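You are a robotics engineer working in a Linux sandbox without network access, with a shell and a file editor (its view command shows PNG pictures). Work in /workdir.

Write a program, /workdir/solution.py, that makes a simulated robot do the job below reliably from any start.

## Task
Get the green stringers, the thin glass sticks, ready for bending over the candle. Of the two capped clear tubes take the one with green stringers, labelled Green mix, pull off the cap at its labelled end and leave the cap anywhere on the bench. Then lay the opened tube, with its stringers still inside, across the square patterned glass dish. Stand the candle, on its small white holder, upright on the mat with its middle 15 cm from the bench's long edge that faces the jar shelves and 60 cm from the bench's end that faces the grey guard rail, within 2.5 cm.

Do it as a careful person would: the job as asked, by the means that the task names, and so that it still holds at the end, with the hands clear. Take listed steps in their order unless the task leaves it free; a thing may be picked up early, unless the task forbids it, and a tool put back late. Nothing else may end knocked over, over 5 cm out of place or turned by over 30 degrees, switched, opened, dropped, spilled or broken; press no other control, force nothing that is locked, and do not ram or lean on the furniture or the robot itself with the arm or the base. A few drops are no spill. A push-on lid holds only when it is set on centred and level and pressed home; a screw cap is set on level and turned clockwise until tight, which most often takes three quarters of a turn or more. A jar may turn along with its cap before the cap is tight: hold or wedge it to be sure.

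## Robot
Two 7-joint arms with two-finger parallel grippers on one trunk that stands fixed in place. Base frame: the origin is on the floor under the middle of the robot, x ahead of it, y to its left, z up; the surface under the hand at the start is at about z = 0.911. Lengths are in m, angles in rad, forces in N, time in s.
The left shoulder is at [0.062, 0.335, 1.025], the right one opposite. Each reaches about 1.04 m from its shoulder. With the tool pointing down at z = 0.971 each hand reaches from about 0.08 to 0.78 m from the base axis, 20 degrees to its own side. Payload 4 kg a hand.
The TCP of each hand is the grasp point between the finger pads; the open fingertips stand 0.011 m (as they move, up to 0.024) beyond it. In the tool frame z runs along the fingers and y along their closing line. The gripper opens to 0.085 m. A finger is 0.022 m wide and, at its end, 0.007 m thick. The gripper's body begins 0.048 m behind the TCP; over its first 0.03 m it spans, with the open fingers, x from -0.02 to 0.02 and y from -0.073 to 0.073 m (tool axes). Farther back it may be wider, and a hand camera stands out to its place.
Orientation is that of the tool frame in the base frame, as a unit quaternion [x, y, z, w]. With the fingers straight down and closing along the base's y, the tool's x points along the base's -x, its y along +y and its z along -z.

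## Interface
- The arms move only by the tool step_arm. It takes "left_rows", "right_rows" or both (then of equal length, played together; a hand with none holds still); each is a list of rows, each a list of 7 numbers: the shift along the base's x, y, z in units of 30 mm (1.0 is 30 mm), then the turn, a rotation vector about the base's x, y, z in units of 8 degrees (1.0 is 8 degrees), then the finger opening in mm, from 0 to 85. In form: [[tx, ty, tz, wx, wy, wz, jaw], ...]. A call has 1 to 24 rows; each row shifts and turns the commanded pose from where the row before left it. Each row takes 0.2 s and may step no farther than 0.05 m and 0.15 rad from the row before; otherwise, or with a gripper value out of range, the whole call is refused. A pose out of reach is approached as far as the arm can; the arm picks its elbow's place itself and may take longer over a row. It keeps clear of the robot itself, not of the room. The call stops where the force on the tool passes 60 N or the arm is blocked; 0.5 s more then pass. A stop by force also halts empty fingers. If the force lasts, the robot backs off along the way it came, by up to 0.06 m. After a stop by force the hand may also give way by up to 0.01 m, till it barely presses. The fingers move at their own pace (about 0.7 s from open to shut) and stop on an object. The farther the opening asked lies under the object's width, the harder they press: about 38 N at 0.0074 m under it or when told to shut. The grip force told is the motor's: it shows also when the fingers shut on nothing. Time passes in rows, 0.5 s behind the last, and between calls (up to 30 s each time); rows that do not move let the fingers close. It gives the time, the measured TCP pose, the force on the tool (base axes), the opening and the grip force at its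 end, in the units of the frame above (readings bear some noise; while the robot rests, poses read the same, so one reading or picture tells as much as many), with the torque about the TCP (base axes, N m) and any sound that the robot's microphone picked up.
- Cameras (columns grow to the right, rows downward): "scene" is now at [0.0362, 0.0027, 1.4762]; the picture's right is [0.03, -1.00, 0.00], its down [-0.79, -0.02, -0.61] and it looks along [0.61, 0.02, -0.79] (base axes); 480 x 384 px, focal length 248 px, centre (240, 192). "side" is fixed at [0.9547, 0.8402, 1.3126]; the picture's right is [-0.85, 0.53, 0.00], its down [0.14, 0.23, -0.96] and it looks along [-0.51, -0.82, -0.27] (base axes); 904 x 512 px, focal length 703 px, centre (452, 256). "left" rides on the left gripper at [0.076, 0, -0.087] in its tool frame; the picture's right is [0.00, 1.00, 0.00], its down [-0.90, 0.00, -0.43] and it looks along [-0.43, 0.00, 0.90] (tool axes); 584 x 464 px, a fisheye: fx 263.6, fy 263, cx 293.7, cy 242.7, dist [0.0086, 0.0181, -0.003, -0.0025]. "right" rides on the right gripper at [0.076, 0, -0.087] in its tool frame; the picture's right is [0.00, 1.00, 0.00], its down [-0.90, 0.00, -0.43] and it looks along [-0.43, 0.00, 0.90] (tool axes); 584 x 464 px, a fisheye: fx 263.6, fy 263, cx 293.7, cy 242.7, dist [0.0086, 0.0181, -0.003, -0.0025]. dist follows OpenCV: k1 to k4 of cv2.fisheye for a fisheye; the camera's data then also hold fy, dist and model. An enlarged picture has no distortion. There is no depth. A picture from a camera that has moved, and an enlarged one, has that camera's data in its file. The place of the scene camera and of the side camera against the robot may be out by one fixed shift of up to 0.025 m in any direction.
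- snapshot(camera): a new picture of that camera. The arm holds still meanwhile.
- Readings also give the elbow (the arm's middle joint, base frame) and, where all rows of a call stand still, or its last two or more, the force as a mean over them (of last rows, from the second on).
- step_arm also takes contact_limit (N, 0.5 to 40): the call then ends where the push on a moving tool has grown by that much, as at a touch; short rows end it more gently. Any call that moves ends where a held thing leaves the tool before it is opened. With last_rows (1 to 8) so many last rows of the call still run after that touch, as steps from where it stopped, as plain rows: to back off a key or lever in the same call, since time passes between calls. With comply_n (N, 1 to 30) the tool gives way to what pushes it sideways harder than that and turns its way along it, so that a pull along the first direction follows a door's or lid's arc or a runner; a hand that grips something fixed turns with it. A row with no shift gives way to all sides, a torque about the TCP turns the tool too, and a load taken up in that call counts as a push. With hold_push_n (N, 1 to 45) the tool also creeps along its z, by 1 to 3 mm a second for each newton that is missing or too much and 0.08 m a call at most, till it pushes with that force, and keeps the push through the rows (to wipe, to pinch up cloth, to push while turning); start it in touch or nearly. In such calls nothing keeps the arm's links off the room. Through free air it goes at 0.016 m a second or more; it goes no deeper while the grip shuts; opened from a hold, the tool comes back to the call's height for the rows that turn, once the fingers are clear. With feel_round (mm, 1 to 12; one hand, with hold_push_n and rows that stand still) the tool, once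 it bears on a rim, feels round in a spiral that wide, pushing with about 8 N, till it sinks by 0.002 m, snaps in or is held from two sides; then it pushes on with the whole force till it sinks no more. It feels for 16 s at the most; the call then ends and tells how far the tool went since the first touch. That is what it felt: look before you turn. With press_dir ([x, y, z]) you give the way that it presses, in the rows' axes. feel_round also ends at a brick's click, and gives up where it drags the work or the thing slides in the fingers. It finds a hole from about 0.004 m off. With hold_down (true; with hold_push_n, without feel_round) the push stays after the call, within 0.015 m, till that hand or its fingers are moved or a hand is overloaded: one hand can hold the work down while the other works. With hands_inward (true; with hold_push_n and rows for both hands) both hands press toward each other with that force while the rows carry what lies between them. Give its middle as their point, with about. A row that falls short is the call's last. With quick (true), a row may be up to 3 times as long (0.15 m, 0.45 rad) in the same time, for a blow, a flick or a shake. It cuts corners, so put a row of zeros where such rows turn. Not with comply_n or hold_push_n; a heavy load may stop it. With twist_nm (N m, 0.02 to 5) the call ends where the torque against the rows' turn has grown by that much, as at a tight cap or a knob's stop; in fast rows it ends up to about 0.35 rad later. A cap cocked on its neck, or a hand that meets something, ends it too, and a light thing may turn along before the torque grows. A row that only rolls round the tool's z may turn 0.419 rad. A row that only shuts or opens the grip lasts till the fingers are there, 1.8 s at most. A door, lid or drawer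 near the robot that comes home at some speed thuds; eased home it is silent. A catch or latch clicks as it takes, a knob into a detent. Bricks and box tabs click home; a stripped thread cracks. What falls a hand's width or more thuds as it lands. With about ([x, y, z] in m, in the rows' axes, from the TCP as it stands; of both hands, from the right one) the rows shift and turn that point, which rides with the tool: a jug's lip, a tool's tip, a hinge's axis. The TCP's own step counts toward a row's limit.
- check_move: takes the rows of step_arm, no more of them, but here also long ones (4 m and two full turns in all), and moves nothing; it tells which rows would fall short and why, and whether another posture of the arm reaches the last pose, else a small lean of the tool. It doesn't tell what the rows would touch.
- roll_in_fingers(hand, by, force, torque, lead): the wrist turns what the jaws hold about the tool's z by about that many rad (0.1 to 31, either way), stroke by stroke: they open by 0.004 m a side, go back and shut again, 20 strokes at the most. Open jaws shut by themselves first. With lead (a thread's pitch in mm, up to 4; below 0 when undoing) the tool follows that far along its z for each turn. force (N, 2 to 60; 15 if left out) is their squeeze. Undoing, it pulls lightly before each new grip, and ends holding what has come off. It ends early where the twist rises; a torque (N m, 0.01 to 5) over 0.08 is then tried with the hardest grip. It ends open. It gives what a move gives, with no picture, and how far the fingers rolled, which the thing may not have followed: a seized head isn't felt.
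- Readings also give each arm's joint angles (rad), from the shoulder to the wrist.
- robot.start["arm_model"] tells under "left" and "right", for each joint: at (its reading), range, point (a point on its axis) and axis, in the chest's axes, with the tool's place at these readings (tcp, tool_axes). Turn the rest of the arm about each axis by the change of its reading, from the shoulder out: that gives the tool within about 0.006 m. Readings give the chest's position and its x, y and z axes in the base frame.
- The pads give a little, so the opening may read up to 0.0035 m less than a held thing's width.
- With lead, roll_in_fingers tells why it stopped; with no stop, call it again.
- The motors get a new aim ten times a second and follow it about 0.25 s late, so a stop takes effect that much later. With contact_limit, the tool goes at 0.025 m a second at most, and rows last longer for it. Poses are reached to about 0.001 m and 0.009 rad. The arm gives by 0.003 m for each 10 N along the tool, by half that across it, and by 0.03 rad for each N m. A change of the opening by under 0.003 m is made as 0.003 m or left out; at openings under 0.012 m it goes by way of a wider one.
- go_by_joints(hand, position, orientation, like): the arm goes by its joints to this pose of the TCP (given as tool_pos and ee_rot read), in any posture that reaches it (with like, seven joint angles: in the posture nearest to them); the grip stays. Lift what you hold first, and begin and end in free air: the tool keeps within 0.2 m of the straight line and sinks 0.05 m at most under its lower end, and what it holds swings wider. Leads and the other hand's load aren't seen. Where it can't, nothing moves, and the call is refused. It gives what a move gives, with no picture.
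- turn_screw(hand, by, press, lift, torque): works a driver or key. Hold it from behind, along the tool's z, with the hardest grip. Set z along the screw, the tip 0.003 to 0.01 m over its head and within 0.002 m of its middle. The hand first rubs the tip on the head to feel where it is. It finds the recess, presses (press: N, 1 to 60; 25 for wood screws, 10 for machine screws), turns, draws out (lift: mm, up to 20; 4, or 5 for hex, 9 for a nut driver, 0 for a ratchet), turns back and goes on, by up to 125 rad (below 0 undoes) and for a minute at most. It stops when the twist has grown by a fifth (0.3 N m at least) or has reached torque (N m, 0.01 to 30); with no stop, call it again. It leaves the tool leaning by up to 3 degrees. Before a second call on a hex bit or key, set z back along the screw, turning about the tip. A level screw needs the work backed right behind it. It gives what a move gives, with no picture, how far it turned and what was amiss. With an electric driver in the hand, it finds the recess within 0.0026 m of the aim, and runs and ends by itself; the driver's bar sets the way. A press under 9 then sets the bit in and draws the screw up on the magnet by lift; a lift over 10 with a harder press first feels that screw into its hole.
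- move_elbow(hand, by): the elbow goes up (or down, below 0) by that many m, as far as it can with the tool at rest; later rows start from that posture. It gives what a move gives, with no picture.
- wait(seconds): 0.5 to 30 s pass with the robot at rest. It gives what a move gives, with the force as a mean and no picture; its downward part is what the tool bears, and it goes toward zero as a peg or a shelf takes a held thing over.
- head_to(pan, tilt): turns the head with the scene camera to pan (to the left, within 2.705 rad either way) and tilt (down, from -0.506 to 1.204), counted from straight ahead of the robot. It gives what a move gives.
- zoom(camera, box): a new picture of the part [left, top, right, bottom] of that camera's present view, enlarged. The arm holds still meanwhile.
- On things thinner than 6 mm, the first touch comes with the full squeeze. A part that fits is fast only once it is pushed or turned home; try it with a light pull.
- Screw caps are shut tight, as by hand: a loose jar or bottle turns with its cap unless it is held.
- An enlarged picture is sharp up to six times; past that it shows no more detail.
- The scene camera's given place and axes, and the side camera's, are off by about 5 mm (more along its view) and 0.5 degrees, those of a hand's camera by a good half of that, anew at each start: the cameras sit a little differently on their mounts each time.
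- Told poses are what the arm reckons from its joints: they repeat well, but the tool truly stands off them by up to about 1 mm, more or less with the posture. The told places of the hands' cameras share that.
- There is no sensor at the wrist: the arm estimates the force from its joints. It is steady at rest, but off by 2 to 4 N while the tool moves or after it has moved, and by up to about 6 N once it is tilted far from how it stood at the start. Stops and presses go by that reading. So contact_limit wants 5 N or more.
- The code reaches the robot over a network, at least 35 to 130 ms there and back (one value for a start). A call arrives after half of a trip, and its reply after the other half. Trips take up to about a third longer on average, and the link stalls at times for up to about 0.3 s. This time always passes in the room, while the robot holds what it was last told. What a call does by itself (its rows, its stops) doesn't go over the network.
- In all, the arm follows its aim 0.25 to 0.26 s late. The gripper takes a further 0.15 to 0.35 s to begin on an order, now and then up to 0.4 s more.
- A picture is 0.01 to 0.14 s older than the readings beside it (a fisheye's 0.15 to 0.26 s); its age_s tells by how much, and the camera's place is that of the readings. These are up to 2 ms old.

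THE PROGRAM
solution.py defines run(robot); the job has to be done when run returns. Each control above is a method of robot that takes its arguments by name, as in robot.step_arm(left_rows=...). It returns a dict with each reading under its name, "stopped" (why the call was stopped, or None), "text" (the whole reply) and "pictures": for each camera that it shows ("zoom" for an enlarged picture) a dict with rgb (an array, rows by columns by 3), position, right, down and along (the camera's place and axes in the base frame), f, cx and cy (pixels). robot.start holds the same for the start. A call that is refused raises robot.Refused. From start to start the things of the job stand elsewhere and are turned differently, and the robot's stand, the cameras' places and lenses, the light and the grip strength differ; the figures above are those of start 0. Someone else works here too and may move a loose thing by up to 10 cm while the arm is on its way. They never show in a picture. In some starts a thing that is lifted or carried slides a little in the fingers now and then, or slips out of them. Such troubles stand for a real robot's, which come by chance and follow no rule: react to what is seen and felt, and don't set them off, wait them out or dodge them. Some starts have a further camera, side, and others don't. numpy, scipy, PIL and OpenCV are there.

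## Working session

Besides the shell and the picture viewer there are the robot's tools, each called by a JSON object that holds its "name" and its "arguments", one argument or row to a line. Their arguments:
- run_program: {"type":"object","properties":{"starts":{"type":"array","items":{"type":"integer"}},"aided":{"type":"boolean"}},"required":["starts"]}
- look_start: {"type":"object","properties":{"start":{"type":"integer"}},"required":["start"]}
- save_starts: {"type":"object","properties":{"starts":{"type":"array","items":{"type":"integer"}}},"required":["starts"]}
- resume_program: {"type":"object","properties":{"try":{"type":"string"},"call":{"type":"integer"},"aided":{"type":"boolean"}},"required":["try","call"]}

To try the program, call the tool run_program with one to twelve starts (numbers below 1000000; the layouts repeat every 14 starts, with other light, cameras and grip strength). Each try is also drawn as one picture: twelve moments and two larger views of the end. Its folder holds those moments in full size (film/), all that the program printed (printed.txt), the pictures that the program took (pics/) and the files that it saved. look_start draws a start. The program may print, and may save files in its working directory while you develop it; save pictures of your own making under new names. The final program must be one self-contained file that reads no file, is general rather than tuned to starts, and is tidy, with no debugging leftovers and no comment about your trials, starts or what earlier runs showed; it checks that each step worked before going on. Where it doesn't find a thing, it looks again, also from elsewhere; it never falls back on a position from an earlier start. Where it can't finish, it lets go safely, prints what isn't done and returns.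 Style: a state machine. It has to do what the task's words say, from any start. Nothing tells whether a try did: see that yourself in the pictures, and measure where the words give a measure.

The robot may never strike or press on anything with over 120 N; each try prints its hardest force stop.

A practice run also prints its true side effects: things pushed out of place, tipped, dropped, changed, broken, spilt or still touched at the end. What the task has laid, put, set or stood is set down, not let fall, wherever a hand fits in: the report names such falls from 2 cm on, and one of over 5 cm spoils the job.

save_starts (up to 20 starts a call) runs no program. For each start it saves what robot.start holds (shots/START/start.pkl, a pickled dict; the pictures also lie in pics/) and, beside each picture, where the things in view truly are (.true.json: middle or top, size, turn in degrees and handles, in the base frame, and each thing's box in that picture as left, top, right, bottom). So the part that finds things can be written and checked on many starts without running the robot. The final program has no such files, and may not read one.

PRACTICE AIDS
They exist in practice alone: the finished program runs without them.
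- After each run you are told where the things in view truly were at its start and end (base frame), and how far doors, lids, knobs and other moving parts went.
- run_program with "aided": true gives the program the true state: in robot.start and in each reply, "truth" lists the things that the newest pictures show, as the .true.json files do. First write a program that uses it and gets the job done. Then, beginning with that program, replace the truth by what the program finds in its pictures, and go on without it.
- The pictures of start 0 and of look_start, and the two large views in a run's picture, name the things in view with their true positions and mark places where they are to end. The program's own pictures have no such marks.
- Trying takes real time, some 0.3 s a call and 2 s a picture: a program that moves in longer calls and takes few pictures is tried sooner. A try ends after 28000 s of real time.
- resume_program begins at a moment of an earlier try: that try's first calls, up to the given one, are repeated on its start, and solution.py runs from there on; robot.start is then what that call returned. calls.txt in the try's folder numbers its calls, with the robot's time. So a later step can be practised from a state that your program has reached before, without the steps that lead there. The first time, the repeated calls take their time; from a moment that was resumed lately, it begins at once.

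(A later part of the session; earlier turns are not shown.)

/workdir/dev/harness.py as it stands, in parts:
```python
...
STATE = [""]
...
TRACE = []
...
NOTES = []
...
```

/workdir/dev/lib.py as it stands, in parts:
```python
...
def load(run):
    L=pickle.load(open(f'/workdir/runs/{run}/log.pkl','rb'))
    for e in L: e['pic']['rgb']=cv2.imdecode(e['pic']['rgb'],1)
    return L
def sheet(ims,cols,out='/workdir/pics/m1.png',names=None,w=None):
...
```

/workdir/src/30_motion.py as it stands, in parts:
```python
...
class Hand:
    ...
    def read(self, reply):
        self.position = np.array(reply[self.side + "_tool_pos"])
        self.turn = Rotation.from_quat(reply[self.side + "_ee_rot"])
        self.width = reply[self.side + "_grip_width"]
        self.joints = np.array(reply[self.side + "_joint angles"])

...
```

```bash
cd /workdir && cat src/40_job.py; cat build.sh; cat dev/harness.py; cat dev/lib.py; cat dev/v.py
```

```text
# ---------------------------------------------------------------- the job

WORK_MIDDLE, WORK_REACH = np.array([0.52, 0.0]), np.array([0.32, 0.62])
NEARBY = np.array([0.14, 0.14])


def tube_grip(lean):
    """Where the tube's axis lies in the tool frame, so that the fingertips just clear what it lies on."""
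    return np.array([0, 0, 0.024 - (0.009 - 0.011 * np.sin(lean)) / np.cos(lean)])


class Job:
    """A state machine: each state is a method that checks its own outcome and returns the next state."""

    def __init__(self, robot):
        self.robot = robot
        self.left, self.right = Hand(robot, "left"), Hand(robot, "right")
        self.corner = self.dish = self.candle = self.tube = self.other_tube = None
        self.bench_views = []
        self.hold = None                         # the held tube's middle and axis in the left tool frame
        self.cap_pulled = self.opened = self.laid = self.stood = False

    def run(self):
        state, setbacks = self.survey, 0
        for _ in range(MOST_STEPS):
            try:
                state = state()
            except (Setback, self.robot.Refused) as trouble:
                print(f"{state.__name__}: {trouble}")
                state, setbacks = self.recover, setbacks + 1
            if state is None or setbacks > MOST_SETBACKS:
                break
        self.finish()

    # ------------------------------------------------------------ states

    def survey(self):
        """Looks over the bench with the free hands, and picks the first step that is still open."""
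        needed = ["corner", "dish", "candle"] + ([] if self.left.holds() else ["tube"])
        views = []
        for turn in range(2):
            for hand in (self.right, self.left):
                if not hand.holds():
                    views += self.look_round(hand, turn)
            if self.corner is None:
                self.corner, self.bench_views = find_corner(views), views
            self.dish = find_dish(views, WORK_MIDDLE, WORK_REACH)
            self.candle = find_candle(views, WORK_MIDDLE, WORK_REACH)
            if not self.left.holds():
                self.tube, self.other_tube = find_tubes(views, WORK_MIDDLE, WORK_REACH)
            missing = [name for name in needed if getattr(self, name) is None]
            if not missing:
                break
        else:
            raise Setback("not found: " + ", ".join(missing))
        if self.left.holds():
            return self.lay_tube if self.opened else self.present_tube
        self.laid = self.opened and self.lies_on_dish(self.tube)
        self.stood = np.linalg.norm((self.candle - self.goal())[:2]) < 0.015
        return self.take_tube if not self.laid else self.take_candle if not self.stood else None

    def take_tube(self):
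        hand = self.left
        hand.jaw = 40.0
        along, lean = self.choose_tube_grip()

        def over(tube, up, aside=0.0, back=0.0):
            point = tube[:3] + (along - back) * axis_of(tube) + aside * flat(tube[3] + np.pi / 2) + up * UP
            return pose_at(point, tube_grip(lean), hand.unwound(tube[3], tube), lean + tube[4])

        inward = np.sign((hand.shoulder - self.tube[:3]) @ flat(self.tube[3] + np.pi / 2))
        hand.move(over(self.tube, 0.18, 0.08 * inward, 0.08))
        views = [hand.look()]
        tube, self.other_tube = find_tubes(views, self.tube[:2] + BAND_AT * axis_of(self.tube)[:2], NEARBY)
        if tube is None or np.linalg.norm((tube - self.tube)[:2]) > 0.025 or self.candle_moved(views[0]):
            raise Setback("things no longer lie as they were seen")
        hand.move(over(tube, 0.1))
        views.append(hand.look())
        tube, score = fit_tube(TUBE, tube, views, 0.01)
        if score < 0.5:
            raise Setback("the tube no longer lies as it was seen")
        if tube[2] < BENCH + 0.0135:
            tube[2], tube[4] = BENCH + 0.01, 0
        hand.jaw = 23.0
        hand.move(over(tube, 0.03))
        view = hand.look()
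        tube, score = fit_tube(TUBE, tube, [view], 0)
        if score < 0.5 or not holds_green(tube, view):
            raise Setback("the green tube is not under the fingers")

        nudge = self.nudge_needed(tube, along)
        hand.move(over(tube, 0.02), pace=SLOW)
        if nudge:
            # Only the thin fingertips fit between the two tubes: they roll the green one clear first.
            hand.feel(over(tube, 0.01))
            tube = tube + [*(nudge * flat(tube[3] + np.pi / 2)), -nudge / TUBE_END, 0]
            hand.play([over(tube, 0.01)], CREEP)
        if hand.feel(over(tube, 0)):
            hand.play([shifted(hand.aim, 0.001 * UP)], CREEP)
        if not 0.013 < hand.grip(0) < 0.0185:
            hand.grip(26)
            raise Setback("the fingers did not close on the tube")
        axis = np.array([np.cos(lean), 0, np.sin(lean)])
        self.hold = tube_grip(lean) - along * axis, axis
        hand.move(self.holding(self.tube_state(), CARRY), pace=0.01)
        return self.lay_tube if self.opened else self.present_tube

    def present_tube(self):
        """Brings the labelled end to where the right hand can work on it, well inside the bench."""
        def best_state(routes):
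            states = routes.STATES
            axes = flat(states[..., 2])
            caps = states * [1, 1, 0] + CARRY * UP + CAP_AT * axes
            heading = states[..., 2] + np.pi
            suits = ((abs(states[..., 2] + radians(85)) < radians(20))
                     & (self.from_corner(caps) > [0.14, 0.23]).all(-1)
                     & (self.right.stretch(caps, heading, CAP_LEAN) > 0.42)
                     & (self.right.stretch(caps + 0.1 * axes, heading, CAP_LEAN) < 0.68)
                     & (distance_to_line(self.candle, caps, axes, 0, 0.3) > 0.16))
            cost = routes.costs + (0.1 * routes.price + 999 * ~suits).ravel()
            return states.reshape(-1, 3)[cost.argmin()]

        self.carry(best_state)
        return self.pull_cap

    def pull_cap(self):
        hand, tube = self.right, self.check_hold()

        def at_cap(out, aside=0.0, up=0.0):
            point = tube[:3] + (CAP_AT + out) * axis_of(tube) + aside * flat(tube[3] + np.pi / 2) + up * UP
            return pose_at(point, CAP_GRIP, wrap(tube[3] + np.pi), CAP_LEAN - tube[4])

        hand.jaw, views = 40.0, []
        for pose in (at_cap(0.035, 0.06, 0.07), at_cap(0.03, 0, 0.01)):
            hand.move(pose)
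            views.append(hand.look())
        tube, score = fit_tube(LABEL, tube, views, 0.004)
        if score < 0.45:
            raise Setback("the right hand does not see the label")
        hand.move(at_cap(0.02), at_cap(0), pace=0.008)
        width = hand.grip(0)
        if not 0.018 < width < 0.023:
            hand.grip(40)
            self.opened = self.cap_pulled and 0.013 < width < 0.018
            raise Setback("the tube's end is bare already" if self.opened else "the fingers missed the cap")
        self.cap_pulled, before = True, self.hold[0]
        hand.move(at_cap(0.02), pace=CREEP)
        hand.move(at_cap(0.045), pace=0.008)
        self.check_hold()
        if not hand.holds() or np.linalg.norm(self.hold[0] - before) > 0.025:
            raise Setback("the cap did not come away in the fingers")
        self.opened = True
        return self.put_cap

    def put_cap(self):
        """Sets the cap down on its flat end, so that it cannot roll."""
        hand, tube = self.right, self.held_tube()
        end, heading = tube[:3] + TUBE_END * axis_of(tube), hand.aim[3]
        spot = find_bare_spot(
            self.bench_views, (end + 0.1 * axis_of(tube)) * [1, 1, 0] + BENCH * UP,
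            lambda spots: ((spots - end) @ axis_of(tube) > 0.09) & (self.from_corner(spots) > 0.1).all(-1))

        def over_spot(up):
            return pose_at(spot + up * UP, CAP_GRIP, heading - radians(85), CAP_LEAN - np.pi / 2)

        hand.move(pose_at(spot + 0.045 * UP, CAP_GRIP, heading, CAP_LEAN),
                  pose_at(spot + 0.03 * UP, CAP_GRIP, heading, CAP_LEAN), over_spot(0.024), pace=SLOW)
        if not hand.feel(over_spot(0)):
            raise Setback("the cap did not meet the bench")
        hand.grip(32)
        hand.move(shifted(hand.aim, 0.09 * UP), self.lookouts(hand, 0)[-1])
        return self.lay_tube

    def lay_tube(self):
        hand = self.left
        self.carry(self.state_over_dish)
        dish = find_dish([hand.look()], self.dish, NEARBY)
        if dish is None:
            raise Setback("the dish is not under the tube")
        self.dish, state = dish, self.tube_state()
        target = np.array([*dish[:2], state[2] + wrap(4 * (dish[3] - state[2])) / 4])
        if np.linalg.norm((target - state) * [1, 1, 0.15]) > 0.015:
            return self.lay_tube
        self.check_hold()
        rest = BENCH + DISH_RIM + TUBE_RADIUS
        hand.move(self.holding(target, rest + 0.012), pace=0.008)
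        if not hand.feel(self.holding(target, rest - 0.007)):
            raise Setback("the tube did not meet the dish")
        hand.grip(26)
        hand.move(shifted(hand.aim, 0.03 * UP), pace=0.01)
        hand.move(shifted(hand.aim, 0.07 * UP))
        self.tube, score = fit_tube(TUBE, np.array([*target[:2], rest, target[2], 0]), [hand.look()], 0.002)
        if score < 0.45 or not self.lies_on_dish(self.tube):
            raise Setback("the tube does not lie where it was put")
        self.laid = True
        hand.move(shifted(hand.aim, (HIGH - hand.aim[2]) * UP))
        hand.swing(self.lookouts(hand, 0)[-1])
        return self.take_candle

    def take_candle(self):
        """Takes the candle low on its shaft from the side, so that the hand stays away from the flame."""
        hand = self.right
        hand.jaw = 50.0

        def beside(foot, back, up, aside=0.0):
            point = foot + (CANDLE_HELD_AT + up) * UP - back * flat(heading) + aside * flat(heading + np.pi / 2)
            return pose_at(point, CANDLE_GRIP, heading, CANDLE_LEAN)

        for heading in radians([85, 100, 70, 115, 55, 40]):
            if hand.reaches(beside(self.candle, 0.2, 0.14, -0.05), beside(self.candle, 0, 0),
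                            beside(self.goal(), 0, 0), beside(self.goal(), 0.14, 0.09)):
                break
        else:
            raise Setback("the candle is out of reach")
        views = []
        for pose in (beside(self.candle, 0.2, 0.14, -0.05), beside(self.candle, 0.14, 0.09)):
            hand.move(pose)
            views.append(hand.look())
        candle = find_candle(views, self.candle, NEARBY)
        if candle is None or np.linalg.norm(candle - self.candle) > 0.025:
            raise Setback("the candle no longer stands where it was seen")
        hand.move(beside(candle, 0.06, 0.01))
        self.candle = find_candle([views[1], hand.look()], candle, NEARBY / 5)
        if self.candle is None:
            raise Setback("the candle is not in front of the fingers")
        hand.move(beside(self.candle, 0.03, 0), beside(self.candle, 0, 0), pace=0.01)
        if not 0.014 < hand.grip(0) < 0.023:
            hand.grip(50)
            raise Setback("the fingers did not close on the candle")
        return self.stand_candle

    def stand_candle(self):
        hand, goal = self.right, self.goal()
        way = np.linspace(self.candle, goal, 20)
        crossing = ((abs((way - self.dish[:3]) @ flat(self.dish[3] + np.array([0, np.pi / 2])).T)
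                     < DISH_HALF + 0.022).all(1).any()
                    or any(distance_to_line(way, tube[:3], axis_of(tube), -TUBE_END, TUBE_END).min() < 0.035
                           for tube in (self.tube, self.other_tube) if tube is not None))
        lift = (0.04 if crossing else 0.012) * UP
        there = shifted(hand.aim, (goal - self.candle) * [1, 1, 0])
        hand.move(shifted(hand.aim, lift), pace=0.005)
        hand.move(shifted(there, lift), pace=0.01)
        if not hand.feel(shifted(there, -0.007 * UP)):
            raise Setback("the candle did not meet the mat")
        hand.grip(50)
        hand.move(shifted(hand.aim, -0.06 * flat(there[3]) + 0.01 * UP), pace=0.012)
        hand.back_off()
        return self.survey

    def recover(self):
        """Frees the hands, but for a tube that is still held, before the bench is looked over again."""
        self.let_go(self.right, set_down=self.opened)
        if not self.left.holds():
            self.let_go(self.left, set_down=False)
        return self.survey

    def finish(self):
        for hand in (self.right, self.left):
            try:
                self.let_go(hand, set_down=self.opened or hand is self.left)
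            except self.robot.Refused as trouble:
                print(f"the {hand.side} hand could not let go: {trouble}")
        steps = {"pulling off the cap": self.opened, "laying the tube across the dish": self.laid,
                 "standing the candle at its place": self.stood}
        undone = [step for step, done in steps.items() if not done]
        print("Not done: " + "; ".join(undone) + "." if undone else "The job is done.")

    # ------------------------------------------------------------ looking

    def lookouts(self, hand, turn):
        return [np.array([x, y, z, *radians(angles)]) for x, y, z, *angles in LOOKOUTS[hand.side][turn]]

    def look_round(self, hand, turn):
        """Views from those lookouts that the other hand leaves free."""
        other = self.left if hand is self.right else self.right
        hand.jaw, views = 85.0, []
        for pose in self.lookouts(hand, turn):
            if np.linalg.norm(pose[:3] - other.position) > 0.3:
                (hand.move if views else hand.swing)(pose)
                views.append(hand.look())
        return views

    def candle_moved(self, view):
        """Whether a view has the candle's place in plain sight and shows no flame there."""
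        around = self.candle + FLAME_AT * UP + 0.02 * grid(*[[-1, 0, 1]] * 3)
        light = view.sample(around) @ LIGHT
        in_sight = np.isfinite(light).all() and np.ptp(light) < 1
        return in_sight and not flames_in(view, self.candle, NEARBY / 10)

    def from_corner(self, points):
        """Distances from the bench's near edge and from its right end."""
        return (points - self.corner[:3]) @ flat(self.corner[3] + np.array([0, np.pi / 2])).T

    def goal(self):
        return self.corner[:3] + GOAL_FROM_EDGE * flat(self.corner[3]) + GOAL_FROM_END * flat(self.corner[3] + np.pi / 2)

    def lies_on_dish(self, tube):
        off = tube[:3] - self.dish[:3]
        return abs(off @ flat(tube[3])) < 0.04 and abs(off @ flat(tube[3] + np.pi / 2)) < 0.025

    # ------------------------------------------------------------ handling the tube

    def choose_tube_grip(self):
        """A place along the tube, near its middle but clear of the candle, and a lean that reaches it."""
        hand, axis = self.left, axis_of(self.tube)
        for along in (0, -0.03, 0.03, -0.06, -0.09):
            point = self.tube[:3] + along * axis
            for lean in radians([20, 28, 35, 10, 0]):
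                if (distance_to_line(self.candle, point, axis, -0.04, 0.08) > 0.085
                        and hand.stretch(point + 0.115 * UP, self.tube[3], lean) < 0.728
                        and hand.stretch(point, self.tube[3], lean) > 0.27):
                    return along, lean
        raise Setback("the tube cannot be reached safely")

    def nudge_needed(self, tube, along):
        """How far to its left the tube has to roll for a finger to fit in beside the other tube."""
        other, point = self.other_tube, tube[:3] + along * axis_of(tube)
        if other is None or abs(np.sin(other[3] - tube[3])) > 0.3 or tube[2] > BENCH + 0.02:
            return 0
        gap = distance_to_line(point, other[:3], flat(other[3]), -TUBE_END, TUBE_END)
        return max(0.038 - gap, 0) * np.sign((point - other[:3]) @ flat(other[3] + np.pi / 2)
                                             * np.cos(other[3] - tube[3]))

    def held_tube(self):
        middle, axis = self.left.to_base(self.hold[0]), self.left.turn.apply(self.hold[1])
        heading = self.left.aim[3] + wrap(np.arctan2(axis[1], axis[0]) - self.left.aim[3])
        return np.array([*middle, heading, np.arcsin(axis[2])])

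    def tube_state(self):
        return self.held_tube()[[0, 1, 3]]

    def holding(self, state, height):
        """The left hand's pose that holds the tube level at a state (x, y, heading)."""
        middle, axis = self.hold
        return pose_at(np.array([*state[:2], height]), middle, state[2], np.arctan2(axis[2], axis[0]))

    def check_hold(self):
        """Measures how the tube sits in the fingers now, for it may slide; returns its place."""
        hand, view = self.left, self.left.look()
        if not hand.holds():
            raise Setback("the tube has left the fingers")
        places = np.tile(self.held_tube(), (25, 11, 1))
        places[..., 4] += radians(np.linspace(-10, 10, 11))
        places[..., :3] += np.linspace(-0.048, 0.048, 25)[:, None, None] * axis_of(places)
        places = places.reshape(-1, 5)
        doubt = np.linalg.norm((places - self.held_tube()) * [1, 1, 1, 0, 0.2], axis=1)
        tube, score = fit_tube(TUBE, places[(TUBE.score(places, [view], 0.003) - 2 * doubt).argmax()], [view], 0.004)
        if score > 0.45:
            self.hold = hand.to_tool(tube[:3]), hand.turn.inv().apply(axis_of(tube))
        return self.held_tube()

    def room(self, states):
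        """How far the carried tube and the left hand are from the candle and from the limits of bench and arm."""
        hand, pose = self.left, self.holding(np.zeros(3), 0)
        middles, headings = states * [1, 1, 0] + CARRY * UP, states[..., 2]
        axes = flat(headings)
        tools = middles + pose[0] * axes + pose[2] * UP
        stretch = hand.stretch(tools, headings, pose[4])
        return np.min([distance_to_line(self.candle, middles, axes, -TUBE_END, TUBE_END) - 0.04,
                       distance_to_line(self.candle, tools, axes, -0.04, 0.08) - 0.085,
                       distance_to_line(hand.shoulder, middles, axes, -TUBE_END, TUBE_END) - 0.065,
                       middles[..., 0] - TUBE_END * abs(axes[..., 0]) - 0.07,
                       self.from_corner(middles)[..., 0] - 0.05,
                       2 * (0.725 - stretch), 2 * (stretch - 0.265),
                       0.15 * (radians(150) - abs(headings - hand.azimuth(tools)))], axis=0)

    def state_over_dish(self, routes):
        """Along the middle line of the dish that is easiest to get to and leaves the candle's place free."""
        headings = wrap(self.dish[3]) + radians(np.arange(-270, 271, 90))
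        states = np.column_stack([np.tile(self.dish[:2], (len(headings), 1)), headings])
        room = np.minimum(self.room(states), distance_to_line(
            self.goal(), self.dish[:3], flat(headings), -TUBE_END, TUBE_END) - 0.05)
        cost = [routes.costs[routes.nearest(state)] for state in states] + 40 * np.clip(0.04 - room, 0, None)
        if room.max() < 0:
            raise Setback("there is no room for the tube on the dish")
        return states[np.where(room < 0, np.inf, cost).argmin()]

    def carry(self, choose_end):
        """Carries the tube low over the bench and round the candle; after each leg both are looked at again."""
        for leg in range(10):
            self.check_hold()
            if self.right.position[2] > HIGH - 0.02 and self.candle_moved(self.right.look()):
                raise Setback("the candle no longer stands where it was seen")
            routes = Routes(self.tube_state(), self.room)
            way = routes.to(choose_end(routes))
            count = len(way) if len(way) < 14 else 9
            self.left.move(*(self.holding(state, CARRY) for state in way[:count]), pace=SLOW)
            if count == len(way):
                return
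        raise Setback("the tube does not get to the end of its way")

    def let_go(self, hand, set_down):
        """Opens a hand, after lowering what it carries onto the bench, and draws it back."""
        if hand.holds() and set_down:
            hand.feel(shifted(hand.aim, (BENCH - hand.aim[2]) * UP))
        if hand.holds():
            hand.grip(hand.width * 1000 + 12)
        hand.back_off()


def run(robot):
    Job(robot).run()
#!/bin/sh
cd /workdir
cat src/10_head.py src/20_vision.py src/30_motion.py src/40_job.py > solution.py
[ "$1" = dev ] && cat dev/harness.py >> solution.py
python3 -m py_compile solution.py && wc -l solution.py


import pickle, time, traceback
LOG = []
STATE = [""]
_look = Hand.look
class _Spy:
    def __init__(self, robot): self.r, self.last = robot, None
    def __getattr__(self, name):
        f = getattr(self.r, name)
        if name != "snapshot": return f
        def g(**k): self.last = f(**k); return self.last
        return g
def _logged(self):
    view = _look(self); x = self.robot.last
    p = dict(x["pictures"][self.side]); p["rgb"] = cv2.imencode(".png", p["rgb"])[1]
    T = [t for t in x.get("truth") or [] if "section" not in t["name"]]
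    LOG.append(dict(tag=STATE[0], side=self.side, pic=p, pos=self.position, quat=self.turn.as_quat(), width=self.width,
                    joints=self.joints, truth=T, seat=self.camera.seat, axes=self.camera.axes))
    return view
Hand.look = _logged
TRACE = []
def _wrap(name):
    f = getattr(Job, name)
    def g(self):
        STATE[0] = name
        try: return f(self)
        finally:
            TRACE.append(dict(state=name, pics=len(LOG), joints=(self.left.joints, self.right.joints),
                              **{k: getattr(self, k) for k in ("corner", "dish", "candle", "tube", "other_tube", "hold")}))
    g.__name__ = name; setattr(Job, name, g)
for _n in "survey take_tube present_tube pull_cap put_cap lay_tube take_candle stand_candle recover".split(): _wrap(_n)
NOTES = []
def _note(owner, name, show):
    f = getattr(owner, name) if not isinstance(owner, dict) else owner[name]
    def g(*a, **k):
        r = f(*a, **k); NOTES.append((STATE[0], len(LOG), name, show(r, a))); return r
    owner.__setitem__(name, g) if isinstance(owner, dict) else setattr(owner, name, g)
_note(Hand, "feel", lambda r, a: (r, np.round(a[0].position - a[1][:3], 4).tolist()))
_note(Hand, "grip", lambda r, a: r)
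_note(Job, "check_hold", lambda r, a: (np.round(a[0].hold[0] * 1000, 1).tolist(), round(float(np.degrees(np.arctan2(a[0].hold[1][2], a[0].hold[1][0]))), 1), np.round(r, 3).tolist()))
_note(Job, "nudge_needed", lambda r, a: float(r))
_note(globals(), "find_bare_spot", lambda r, a: r.tolist())
def run(robot):
    try: Job(_Spy(robot)).run()
    except Exception: traceback.print_exc()
    finally:
        pickle.dump(LOG, open("log.pkl", "wb")); pickle.dump((TRACE, NOTES), open("trace.pkl", "wb"))
        print(" ".join(t["state"] for t in TRACE))
import pickle, numpy as np, cv2
from PIL import Image, ImageDraw
def load(run):
    L=pickle.load(open(f'/workdir/runs/{run}/log.pkl','rb'))
    for e in L: e['pic']['rgb']=cv2.imdecode(e['pic']['rgb'],1)
    return L
def sheet(ims,cols,out='/workdir/pics/m1.png',names=None,w=None):
    if w: ims=[cv2.resize(i,(w,int(i.shape[0]*w/i.shape[1])),interpolation=cv2.INTER_AREA) for i in ims]
    W=max(i.shape[1] for i in ims);H=max(i.shape[0] for i in ims)
    M=Image.new('RGB',(W*cols,H*((len(ims)+cols-1)//cols))); d=ImageDraw.Draw(M)
    for k,i in enumerate(ims):
        M.paste(Image.fromarray(np.clip(i,0,255).astype(np.uint8)),(k%cols*W,k//cols*H))
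        if names: d.text((k%cols*W+3,k//cols*H+3),str(names[k]),fill=(255,255,0))
    M.save(out)
import sys,time,glob; sys.path.insert(0,'/workdir/dev')
from lib import *
exec(open('/workdir/src/10_head.py').read()); exec(open('/workdir/src/20_vision.py').read())
np.set_printoptions(precision=2,suppress=True,linewidth=170)
def toolview(s,side,p=None):
    q=s['pictures'][side]; R=Rotation.from_quat(s[side+'_ee_rot'])
    return View(p or q,R.inv().apply(q['position']-np.array(s[side+'_tool_pos'])),R.inv().apply([q['right'],q['down'],q['along']]))
def rgb(view): return np.nan_to_num(np.exp(view.colours)-16).clip(0,255).astype('u1')
def draw(view,outline,place,im=None,k=1,col=(255,0,255)):
    if im is None: im=cv2.resize(rgb(view),None,fx=k,fy=k,interpolation=cv2.INTER_CUBIC)
    m,h,_=outline.placed(place,view)
    for a,b in zip(view.project(m-0.8*h),view.project(m+0.8*h)):
        if abs(a).max()<2000 and abs(b).max()<2000: cv2.line(im,tuple((((a+.5)*k-.5)*16).astype(int)),tuple((((b+.5)*k-.5)*16).astype(int)),col,1,cv2.LINE_AA,4)
    return im

def cams(n):
    s=pickle.load(open(f'/workdir/shots/{n}/start.pkl','rb')); out={}
    for side in('left','right'):
        R=Rotation.from_quat(s[side+'_ee_rot']); o=np.array(s[side+'_tool_pos']); p=s['pictures'][side]
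        out[side]=(Camera(p,o,R),R.inv().apply(p['position']-o))
    return out
def views(run):
    C=cams(run.split('start')[1]); L=[e for e in load(run) if e['tag']!='fingers']
    for e in L:
        c,seat=C[e['side']]; p=e['pic']
        R=Rotation.from_matrix(np.array([p['right'],p['down'],p['along']]).T@c.axes)
        e['turn']=Rotation.from_quat(e['quat']); e['view']=c.view(p,e['pos'],e['turn'],e['width'])
    return L
RUNS=['009_start2']+[f'010_start{i}' for i in (1,3,4,5,6,7)]
def true(L,name,k=0):
    return [t for e in L[k:] for t in e['truth'] if t['name']==name][0]
```

```bash
cd /workdir && ./build.sh dev
```

```text
1016 solution.py
```

{"name": "run_program", "arguments": {
  "starts": [0,3],
  "aided": true
}}

```text
start 0: the program ran to its end; ended at 190 s after 121 calls; force stops 0; side effects: none; picture: runs/011_start0/film.png
truly, at the start (base frame, m): stringer tube middle [0.508, -0.226, 0.921], turned 69.0 degrees; fused glass dish middle [0.447, 0.27, 0.923], turned -1.0 degrees; kiln post middle [0.524, 0.05, 0.92], turned 87.0 degrees; mesh mat top [0.55, 0.01, 0.911], turned 90.0 degrees; stringer section middle [0.444, 0.139, 0.912], turned to -0.0 degrees (shut 0.0, open 135.0); candle middle [0.524, 0.052, 0.968], turned 90.0 degrees; stringer section middle [0.477, 0.134, 0.912], turned to -0.0 degrees (shut 0.0, open 135.0); stringer section middle [0.509, 0.129, 0.912], turned to -0.0 degrees (shut 0.0, open 135.0); stringer section middle [0.541, 0.124, 0.912], turned to -0.0 degrees (shut 0.0, open 135.0); tweezers middle [0.457, -0.064, 0.912], turned -6.0 degrees; tweezers arm middle [0.469, -0.065, 0.916], turned to -0.0 degrees (shut 0.0, open 4.0); glass stringer middle [0.573, 0.119, 0.912],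 turned -9.0 degrees; stringer section middle [0.491, -0.161, 0.914], turned to 0.0 degrees (shut 0.0, open 135.0); stringer bundle middle [0.506, -0.226, 0.92], turned 69.0 degrees; stringer tube middle [0.517, -0.258, 0.921], turned 70.0 degrees; stringer section middle [0.606, 0.114, 0.912], turned to -0.0 degrees (shut 0.0, open 135.0)
truly, at the end (base frame, m): stringer tube middle [0.45, 0.27, 0.934], turned 90.0 degrees; fused glass dish middle [0.447, 0.27, 0.923], turned -1.0 degrees; kiln post middle [0.424, 0.025, 0.92], turned 87.0 degrees; mesh mat top [0.55, 0.01, 0.911], turned 90.0 degrees; tube cap middle [0.551, -0.424, 0.915], turned -64.0 degrees; stringer bundle middle [0.45, 0.27, 0.933], turned 90.0 degrees; tube cap middle [0.671, -0.373, 0.916], turned 90.0 degrees; stringer bundle middle [0.516, -0.258, 0.92], turned 70.0 degrees; stringer tube middle [0.517, -0.258, 0.921], turned 70.0 degrees; tube cap middle [0.724, -0.335, 0.921], turned 70.0 degrees; thick glass stringer middle [0.641, -0.242, 0.914], turned 154.0 degrees; stringer section middle [0.606, -0.225, 0.914], turned to -0.0 degrees (shut 0.0, open 135.0); stringer section middle [0.676, -0.259, 0.914], turned to 0.0 degrees (shut 0.0, open 135.0); thick glass stringer middle [0.627, -0.232, 0.915], turned 154.0 degrees; stringer section middle [0.662, -0.249, 0.915], turned to 0.0 degrees (shut 0.0, open 135.0); stringer section middle [0.645, -0.238, 0.915], turned to 0.0 degrees (shut 0.0, open 135.0)
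truly, parts that move: stringer section turns from 0 (shut) to 135 (open) degrees: -0 at the start, -0 to -0 on the way, -0 at the end; stringer section turns from 0 (shut) to 135 (open) degrees: -0 at the start, -0 to -0 on the way, -0 at the end; stringer section turns from 0 (shut) to 135 (open) degrees: -0 at the start, -0 to -0 on the way, -0 at the end; stringer section turns from 0 (shut) to 135 (open) degrees: -0 at the start, -0 to -0 on the way, -0 at the end; tweezers arm turns from 0 (shut) to 4 (open) degrees: -0 at the start, -0 to -0 on the way, -0 at the end; stringer section turns from 0 (shut) to 135 (open) degrees: 0 at the start, 0 to 0 on the way, 0 at the end; stringer section turns from 0 (shut) to 135 (open) degrees: -0 at the start, -0 to -0 on the way, -0 at the end; stringer section turns from 0 (shut) to 135 (open) degrees: 0 at the start, 0 to 0 on the way, 0 at the end
The job is done.
survey take_tube present_tube pull_cap put_cap lay_tube take_candle stand_candle survey

start 3: the program ran to its end; ended at 262 s after 168 calls; force stops 0; side effects: none; picture: runs/011_start3/film.png
truly, at the start (base frame, m): stringer tube middle [0.458, -0.226, 0.921], turned 69.0 degrees; fused glass dish middle [0.372, 0.274, 0.923], turned -17.0 degrees; kiln post middle [0.474, 0.05, 0.92], turned 87.0 degrees; mesh mat top [0.5, 0.01, 0.911], turned 90.0 degrees; candle middle [0.474, 0.052, 0.968], turned 90.0 degrees; stringer tube middle [0.467, -0.258, 0.921], turned 70.0 degrees; stringer bundle middle [0.456, -0.226, 0.92], turned 69.0 degrees; stringer section middle [0.362, 0.144, 0.912], turned to 0.0 degrees (shut 0.0, open 135.0); stringer bundle middle [0.466, -0.258, 0.92], turned 70.0 degrees; stringer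 section middle [0.394, 0.139, 0.912], turned to -0.0 degrees (shut 0.0, open 135.0); stringer section middle [0.33, 0.149, 0.912], turned to 0.0 degrees (shut 0.0, open 135.0); stringer section middle [0.415, -0.157, 0.914], turned to -0.0 degrees (shut 0.0, open 135.0); stringer section middle [0.441, -0.161, 0.914], turned to 0.0 degrees (shut 0.0, open 135.0); stringer section middle [0.401, -0.147, 0.914], turned to 0.0 degrees (shut 0.0, open 135.0); stringer section middle [0.384, -0.137, 0.914], turned to -0.0 degrees (shut 0.0, open 135.0); stringer section middle [0.511, -0.195, 0.914], turned to -0.0 degrees (shut 0.0, open 135.0)
truly, at the end (base frame, m): stringer tube middle [0.374, 0.274, 0.934], turned 73.0 degrees; fused glass dish middle [0.372, 0.274, 0.923], turned -17.0 degrees; kiln post middle [0.375, 0.024, 0.92], turned 87.0 degrees; mesh mat top [0.5, 0.01, 0.911], turned 90.0 degrees; tube cap middle [0.54, -0.433, 0.915], turned -64.0 degrees; tube cap middle [0.621, -0.373, 0.916], turned 90.0 degrees; stringer bundle middle [0.374, 0.274, 0.933], turned 73.0 degrees; tube cap middle [0.674, -0.335, 0.921], turned 70.0 degrees; stringer bundle middle [0.466, -0.258, 0.92], turned 70.0 degrees; stringer tube middle [0.467, -0.258, 0.921], turned 70.0 degrees; stringer section middle [0.626, -0.259, 0.914], turned to 0.0 degrees (shut 0.0, open 135.0); stringer section middle [0.661, -0.276, 0.914], turned to 0.0 degrees (shut 0.0, open 135.0); stringer section middle [0.647, -0.266, 0.915], turned to 0.0 degrees (shut 0.0, open 135.0); stringer section middle [0.612, -0.249, 0.915], turned to 0.0 degrees (shut 0.0, open 135.0); thick glass stringer middle [0.591, -0.242, 0.914], turned 154.0 degrees; stringer tube middle [0.658, -0.27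, 0.919], turned -116.0 degrees
truly, parts that move: stringer section turns from 0 (shut) to 135 (open) degrees: 0 at the start, 0 to 0 on the way, 0 at the end; stringer section turns from 0 (shut) to 135 (open) degrees: -0 at the start, -0 to -0 on the way, -0 at the end; stringer section turns from 0 (shut) to 135 (open) degrees: 0 at the start, 0 to 0 on the way, 0 at the end; stringer section turns from 0 (shut) to 135 (open) degrees: -0 at the start, -0 to -0 on the way, -0 at the end; stringer section turns from 0 (shut) to 135 (open) degrees: 0 at the start, 0 to 0 on the way, 0 at the end; stringer section turns from 0 (shut) to 135 (open) degrees: 0 at the start, 0 to 0 on the way, 0 at the end; stringer section turns from 0 (shut) to 135 (open) degrees: -0 at the start, -0 to -0 on the way, -0 at the end; stringer section turns from 0 (shut) to 135 (open) degrees: -0 at the start, -0 to -0 on the way, -0 at the end
take_tube: the fingers did not close on the tube
The job is done.
survey take_tube recover survey take_tube present_tube pull_cap put_cap lay_tube take_candle stand_candle survey
```

View /workdir/runs/011_start0/film.png

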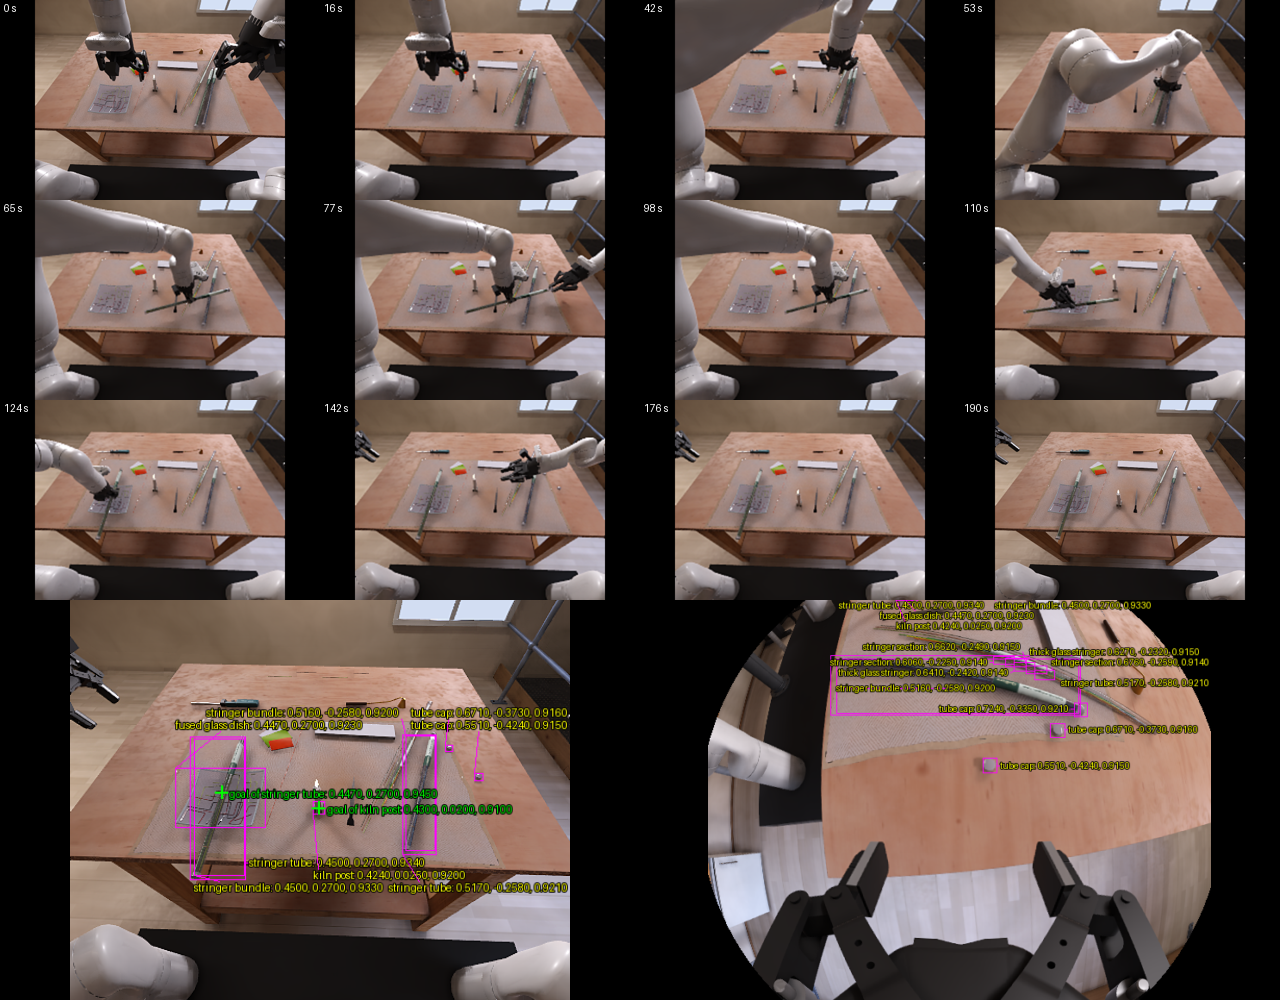

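```bash
cd /workdir && cat > dev/tr.py <<'EOF'
import pickle,sys,numpy as np
np.set_printoptions(precision=3,suppress=True,linewidth=200)
T,N=pickle.load(open(f'/workdir/runs/{sys.argv[1]}/trace.pkl','rb'))
for t in T:
    print(t['state'],t['pics'],*(f"{k}={t[k]}" for k in ('corner','dish','candle','tube') if t['state']=='survey'))
for n in N: print(n)
EOF
python3 dev/tr.py 011_start3; ls runs/011_start3
```

```text
survey 5 corner=[ 0.223 -0.573  0.911 -0.002  0.   ] dish=[ 0.375  0.274  0.911 -0.294  0.   ] candle=[0.476 0.053 0.911] tube=[ 0.46  -0.226  0.923 -0.373  0.001]
take_tube 8
recover 8
survey 17 corner=[ 0.223 -0.573  0.911 -0.002  0.   ] dish=[ 0.375  0.274  0.911 -0.292  0.   ] candle=[0.475 0.053 0.912] tube=[ 0.461 -0.211  0.924 -0.423  0.003]
take_tube 20
present_tube 22
pull_cap 26
put_cap 26
lay_tube 35
take_candle 38
stand_candle 38
survey 43 corner=[ 0.223 -0.573  0.911 -0.002  0.   ] dish=[ 0.375  0.274  0.911 -0.293  0.   ] candle=[0.377 0.028 0.911] tube=[ 0.375  0.274  0.933 -0.286  0.007]
('take_tube', 8, 'nudge_needed', 0.012157179639494677)
('take_tube', 8, 'feel', (False, [0.0001, 0.0007, 0.0001]))
('take_tube', 8, 'feel', (True, [-0.0008, -0.0002, 0.0091]))
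('take_tube', 8, 'grip', 0.0)
('take_tube', 8, 'grip', 0.0259)
('take_tube', 20, 'nudge_needed', 0.0004271786495183699)
('take_tube', 20, 'feel', (False, [0.0003, 0.0002, -0.0008]))
('take_tube', 20, 'feel', (False, [0.0006, -0.0, 0.0006]))
('take_tube', 20, 'grip', 0.016)
('present_tube', 21, 'check_hold', ([-1.2, -0.3, 17.2], 19.1, [0.462, -0.216, 0.961, -0.416, 0.019]))
('pull_cap', 23, 'check_hold', ([-1.0, 0.7, 18.8], 19.1, [0.419, -0.121, 0.959, -1.208, 0.001]))
('pull_cap', 25, 'grip', 0.0196)
('pull_cap', 26, 'check_hold', ([-1.0, 0.2, 18.9], 19.0, [0.42, -0.121, 0.959, -1.213, 0.004]))
('put_cap', 26, 'find_bare_spot', [0.5386655093645355, -0.4314896476925928, 0.911])
('put_cap', 26, 'feel', (True, [0.0018, -0.001, 0.0086]))
('put_cap', 26, 'grip', 0.0317)
('lay_tube', 27, 'check_hold', ([-0.9, 0.3, 19.7], 19.0, [0.42, -0.122, 0.958, -1.213, 0.004]))
('lay_tube', 29, 'check_hold', ([-1.0, -0.1, 18.9], 18.9, [0.341, 0.06, 0.961, -1.531, 0.006]))
('lay_tube', 31, 'check_hold', ([-0.5, -0.1, 16.8], 20.2, [0.341, 0.24, 0.963, -1.565, -0.015]))
('lay_tube', 34, 'check_hold', ([-0.9, 0.2, 16.4], 19.5, [0.375, 0.274, 0.961, -0.291, 0.015]))
('lay_tube', 34, 'feel', (True, [0.0014, 0.0002, 0.0082]))
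('lay_tube', 34, 'grip', 0.0259)
('take_candle', 38, 'grip', 0.0173)
('stand_candle', 38, 'feel', (True, [0.001, 0.0006, 0.0072]))
('stand_candle', 38, 'grip', 0.0504)
calls.txt
film
film.png
log.pkl
pics
printed.txt
solution.py
trace.pkl
```

```bash
cd /workdir && sed -n 18,40p runs/011_start3/calls.txt | cut -c1-330; python3 - <<'EOF'
import sys; sys.path.insert(0,'dev')
from lib import *
L=load('011_start3')
sheet([L[k]['pic']['rgb'] for k in (5,6,7,17,18,19)],3,names=[5,6,7,17,18,19])
EOF
```

```text
18 41.6 s step_arm
19 42.7 s wait
20 42.8 s snapshot
21 44.7 s step_arm
22 45.8 s wait
23 45.8 s snapshot
24 47.4 s step_arm
25 48.4 s wait
26 48.5 s snapshot
27 49.3 s step_arm
28 50.9 s step_arm
29 52.9 s step_arm
30 54.5 s step_arm
31 55.3 s step_arm
32 56.5 s step_arm
33 58.1 s step_arm
34 60.6 s step_arm
35 62.4 s go_by_joints
36 63.1 s step_arm
37 64.2 s wait
38 64.3 s snapshot
39 67.2 s go_by_joints
40 68.6 s step_arm
```

View /workdir/pics/m1.png

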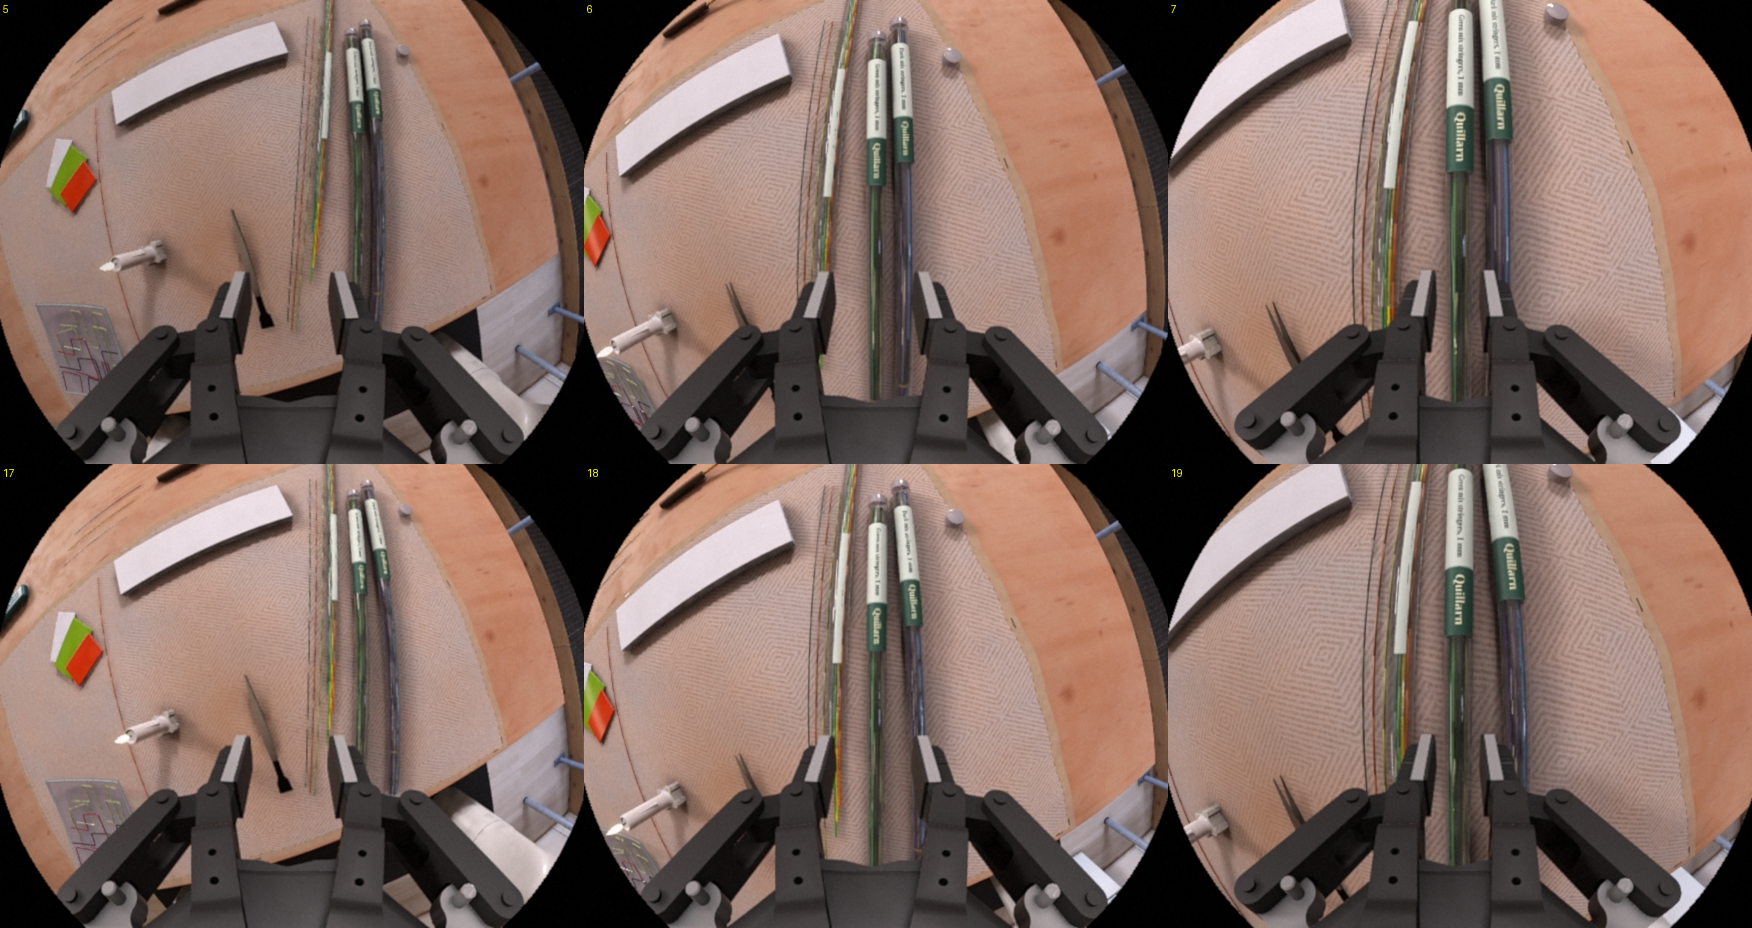

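```bash
cd /workdir && python3 - <<'EOF'
s=open('dev/harness.py').read()
s=s.replace('''        if name != "snapshot": return f
        def g(**k): self.last = f(**k); return self.last
        return g''','''        if name in ("start", "Refused"): return f
        def g(**k):
            r = f(**k)
            if name == "snapshot": self.last = r
            CALLS.append(dict(name=name, state=STATE[0], args=k, reply={a: b for a, b in r.items() if a not in ("pictures", "truth")} if isinstance(r, dict) else r))
            return r
        return g''')
s=s.replace('LOG = []\n','LOG = []\nCALLS = []\n')
s=s.replace('pickle.dump((TRACE, NOTES), open("trace.pkl", "wb"))','pickle.dump((TRACE, NOTES), open("trace.pkl", "wb")); pickle.dump(CALLS, open("calls.pkl", "wb"))')
open('dev/harness.py','w').write(s)
EOF
cat > dev/cl.py <<'EOF'
import pickle,sys,numpy as np
np.set_printoptions(precision=4,suppress=True,linewidth=200)
C=pickle.load(open(f'/workdir/runs/{sys.argv[1]}/calls.pkl','rb'))
a,b=(int(sys.argv[2]),int(sys.argv[3])) if len(sys.argv)>3 else (0,999)
for k,c in enumerate(C,1):
    r=c['reply']
    if not a<=k<=b or c['name'] in('snapshot','wait','check_move'): continue
    s='left' if 'left_rows' in c['args'] or c['args'].get('hand')=='left' else 'right'
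    print(k,c['state'],c['name'][:4],s[0],len(c['args'].get(s+'_rows',[])),'CL' if 'contact_limit' in c['args'] else '',np.array(r[s+'_tool_pos']),np.array(r[s+'_wrist_force']),r[s+'_grip_width'],(r['stopped'] or '')[:90])
EOF
./build.sh dev; grep -n "reaches" -A4 src/30_motion.py
```

```text
1021 solution.py
138:    def reaches(self, *waypoints):
139-        poses = np.array([self.aim, *waypoints])
140-        rows = rows_between(poses, [rotation(pose) for pose in poses], self.jaw)
141-        return "every row is in reach" in self.robot.check_move(**{self.side + "_rows": np.array(rows).tolist()})
142-
```

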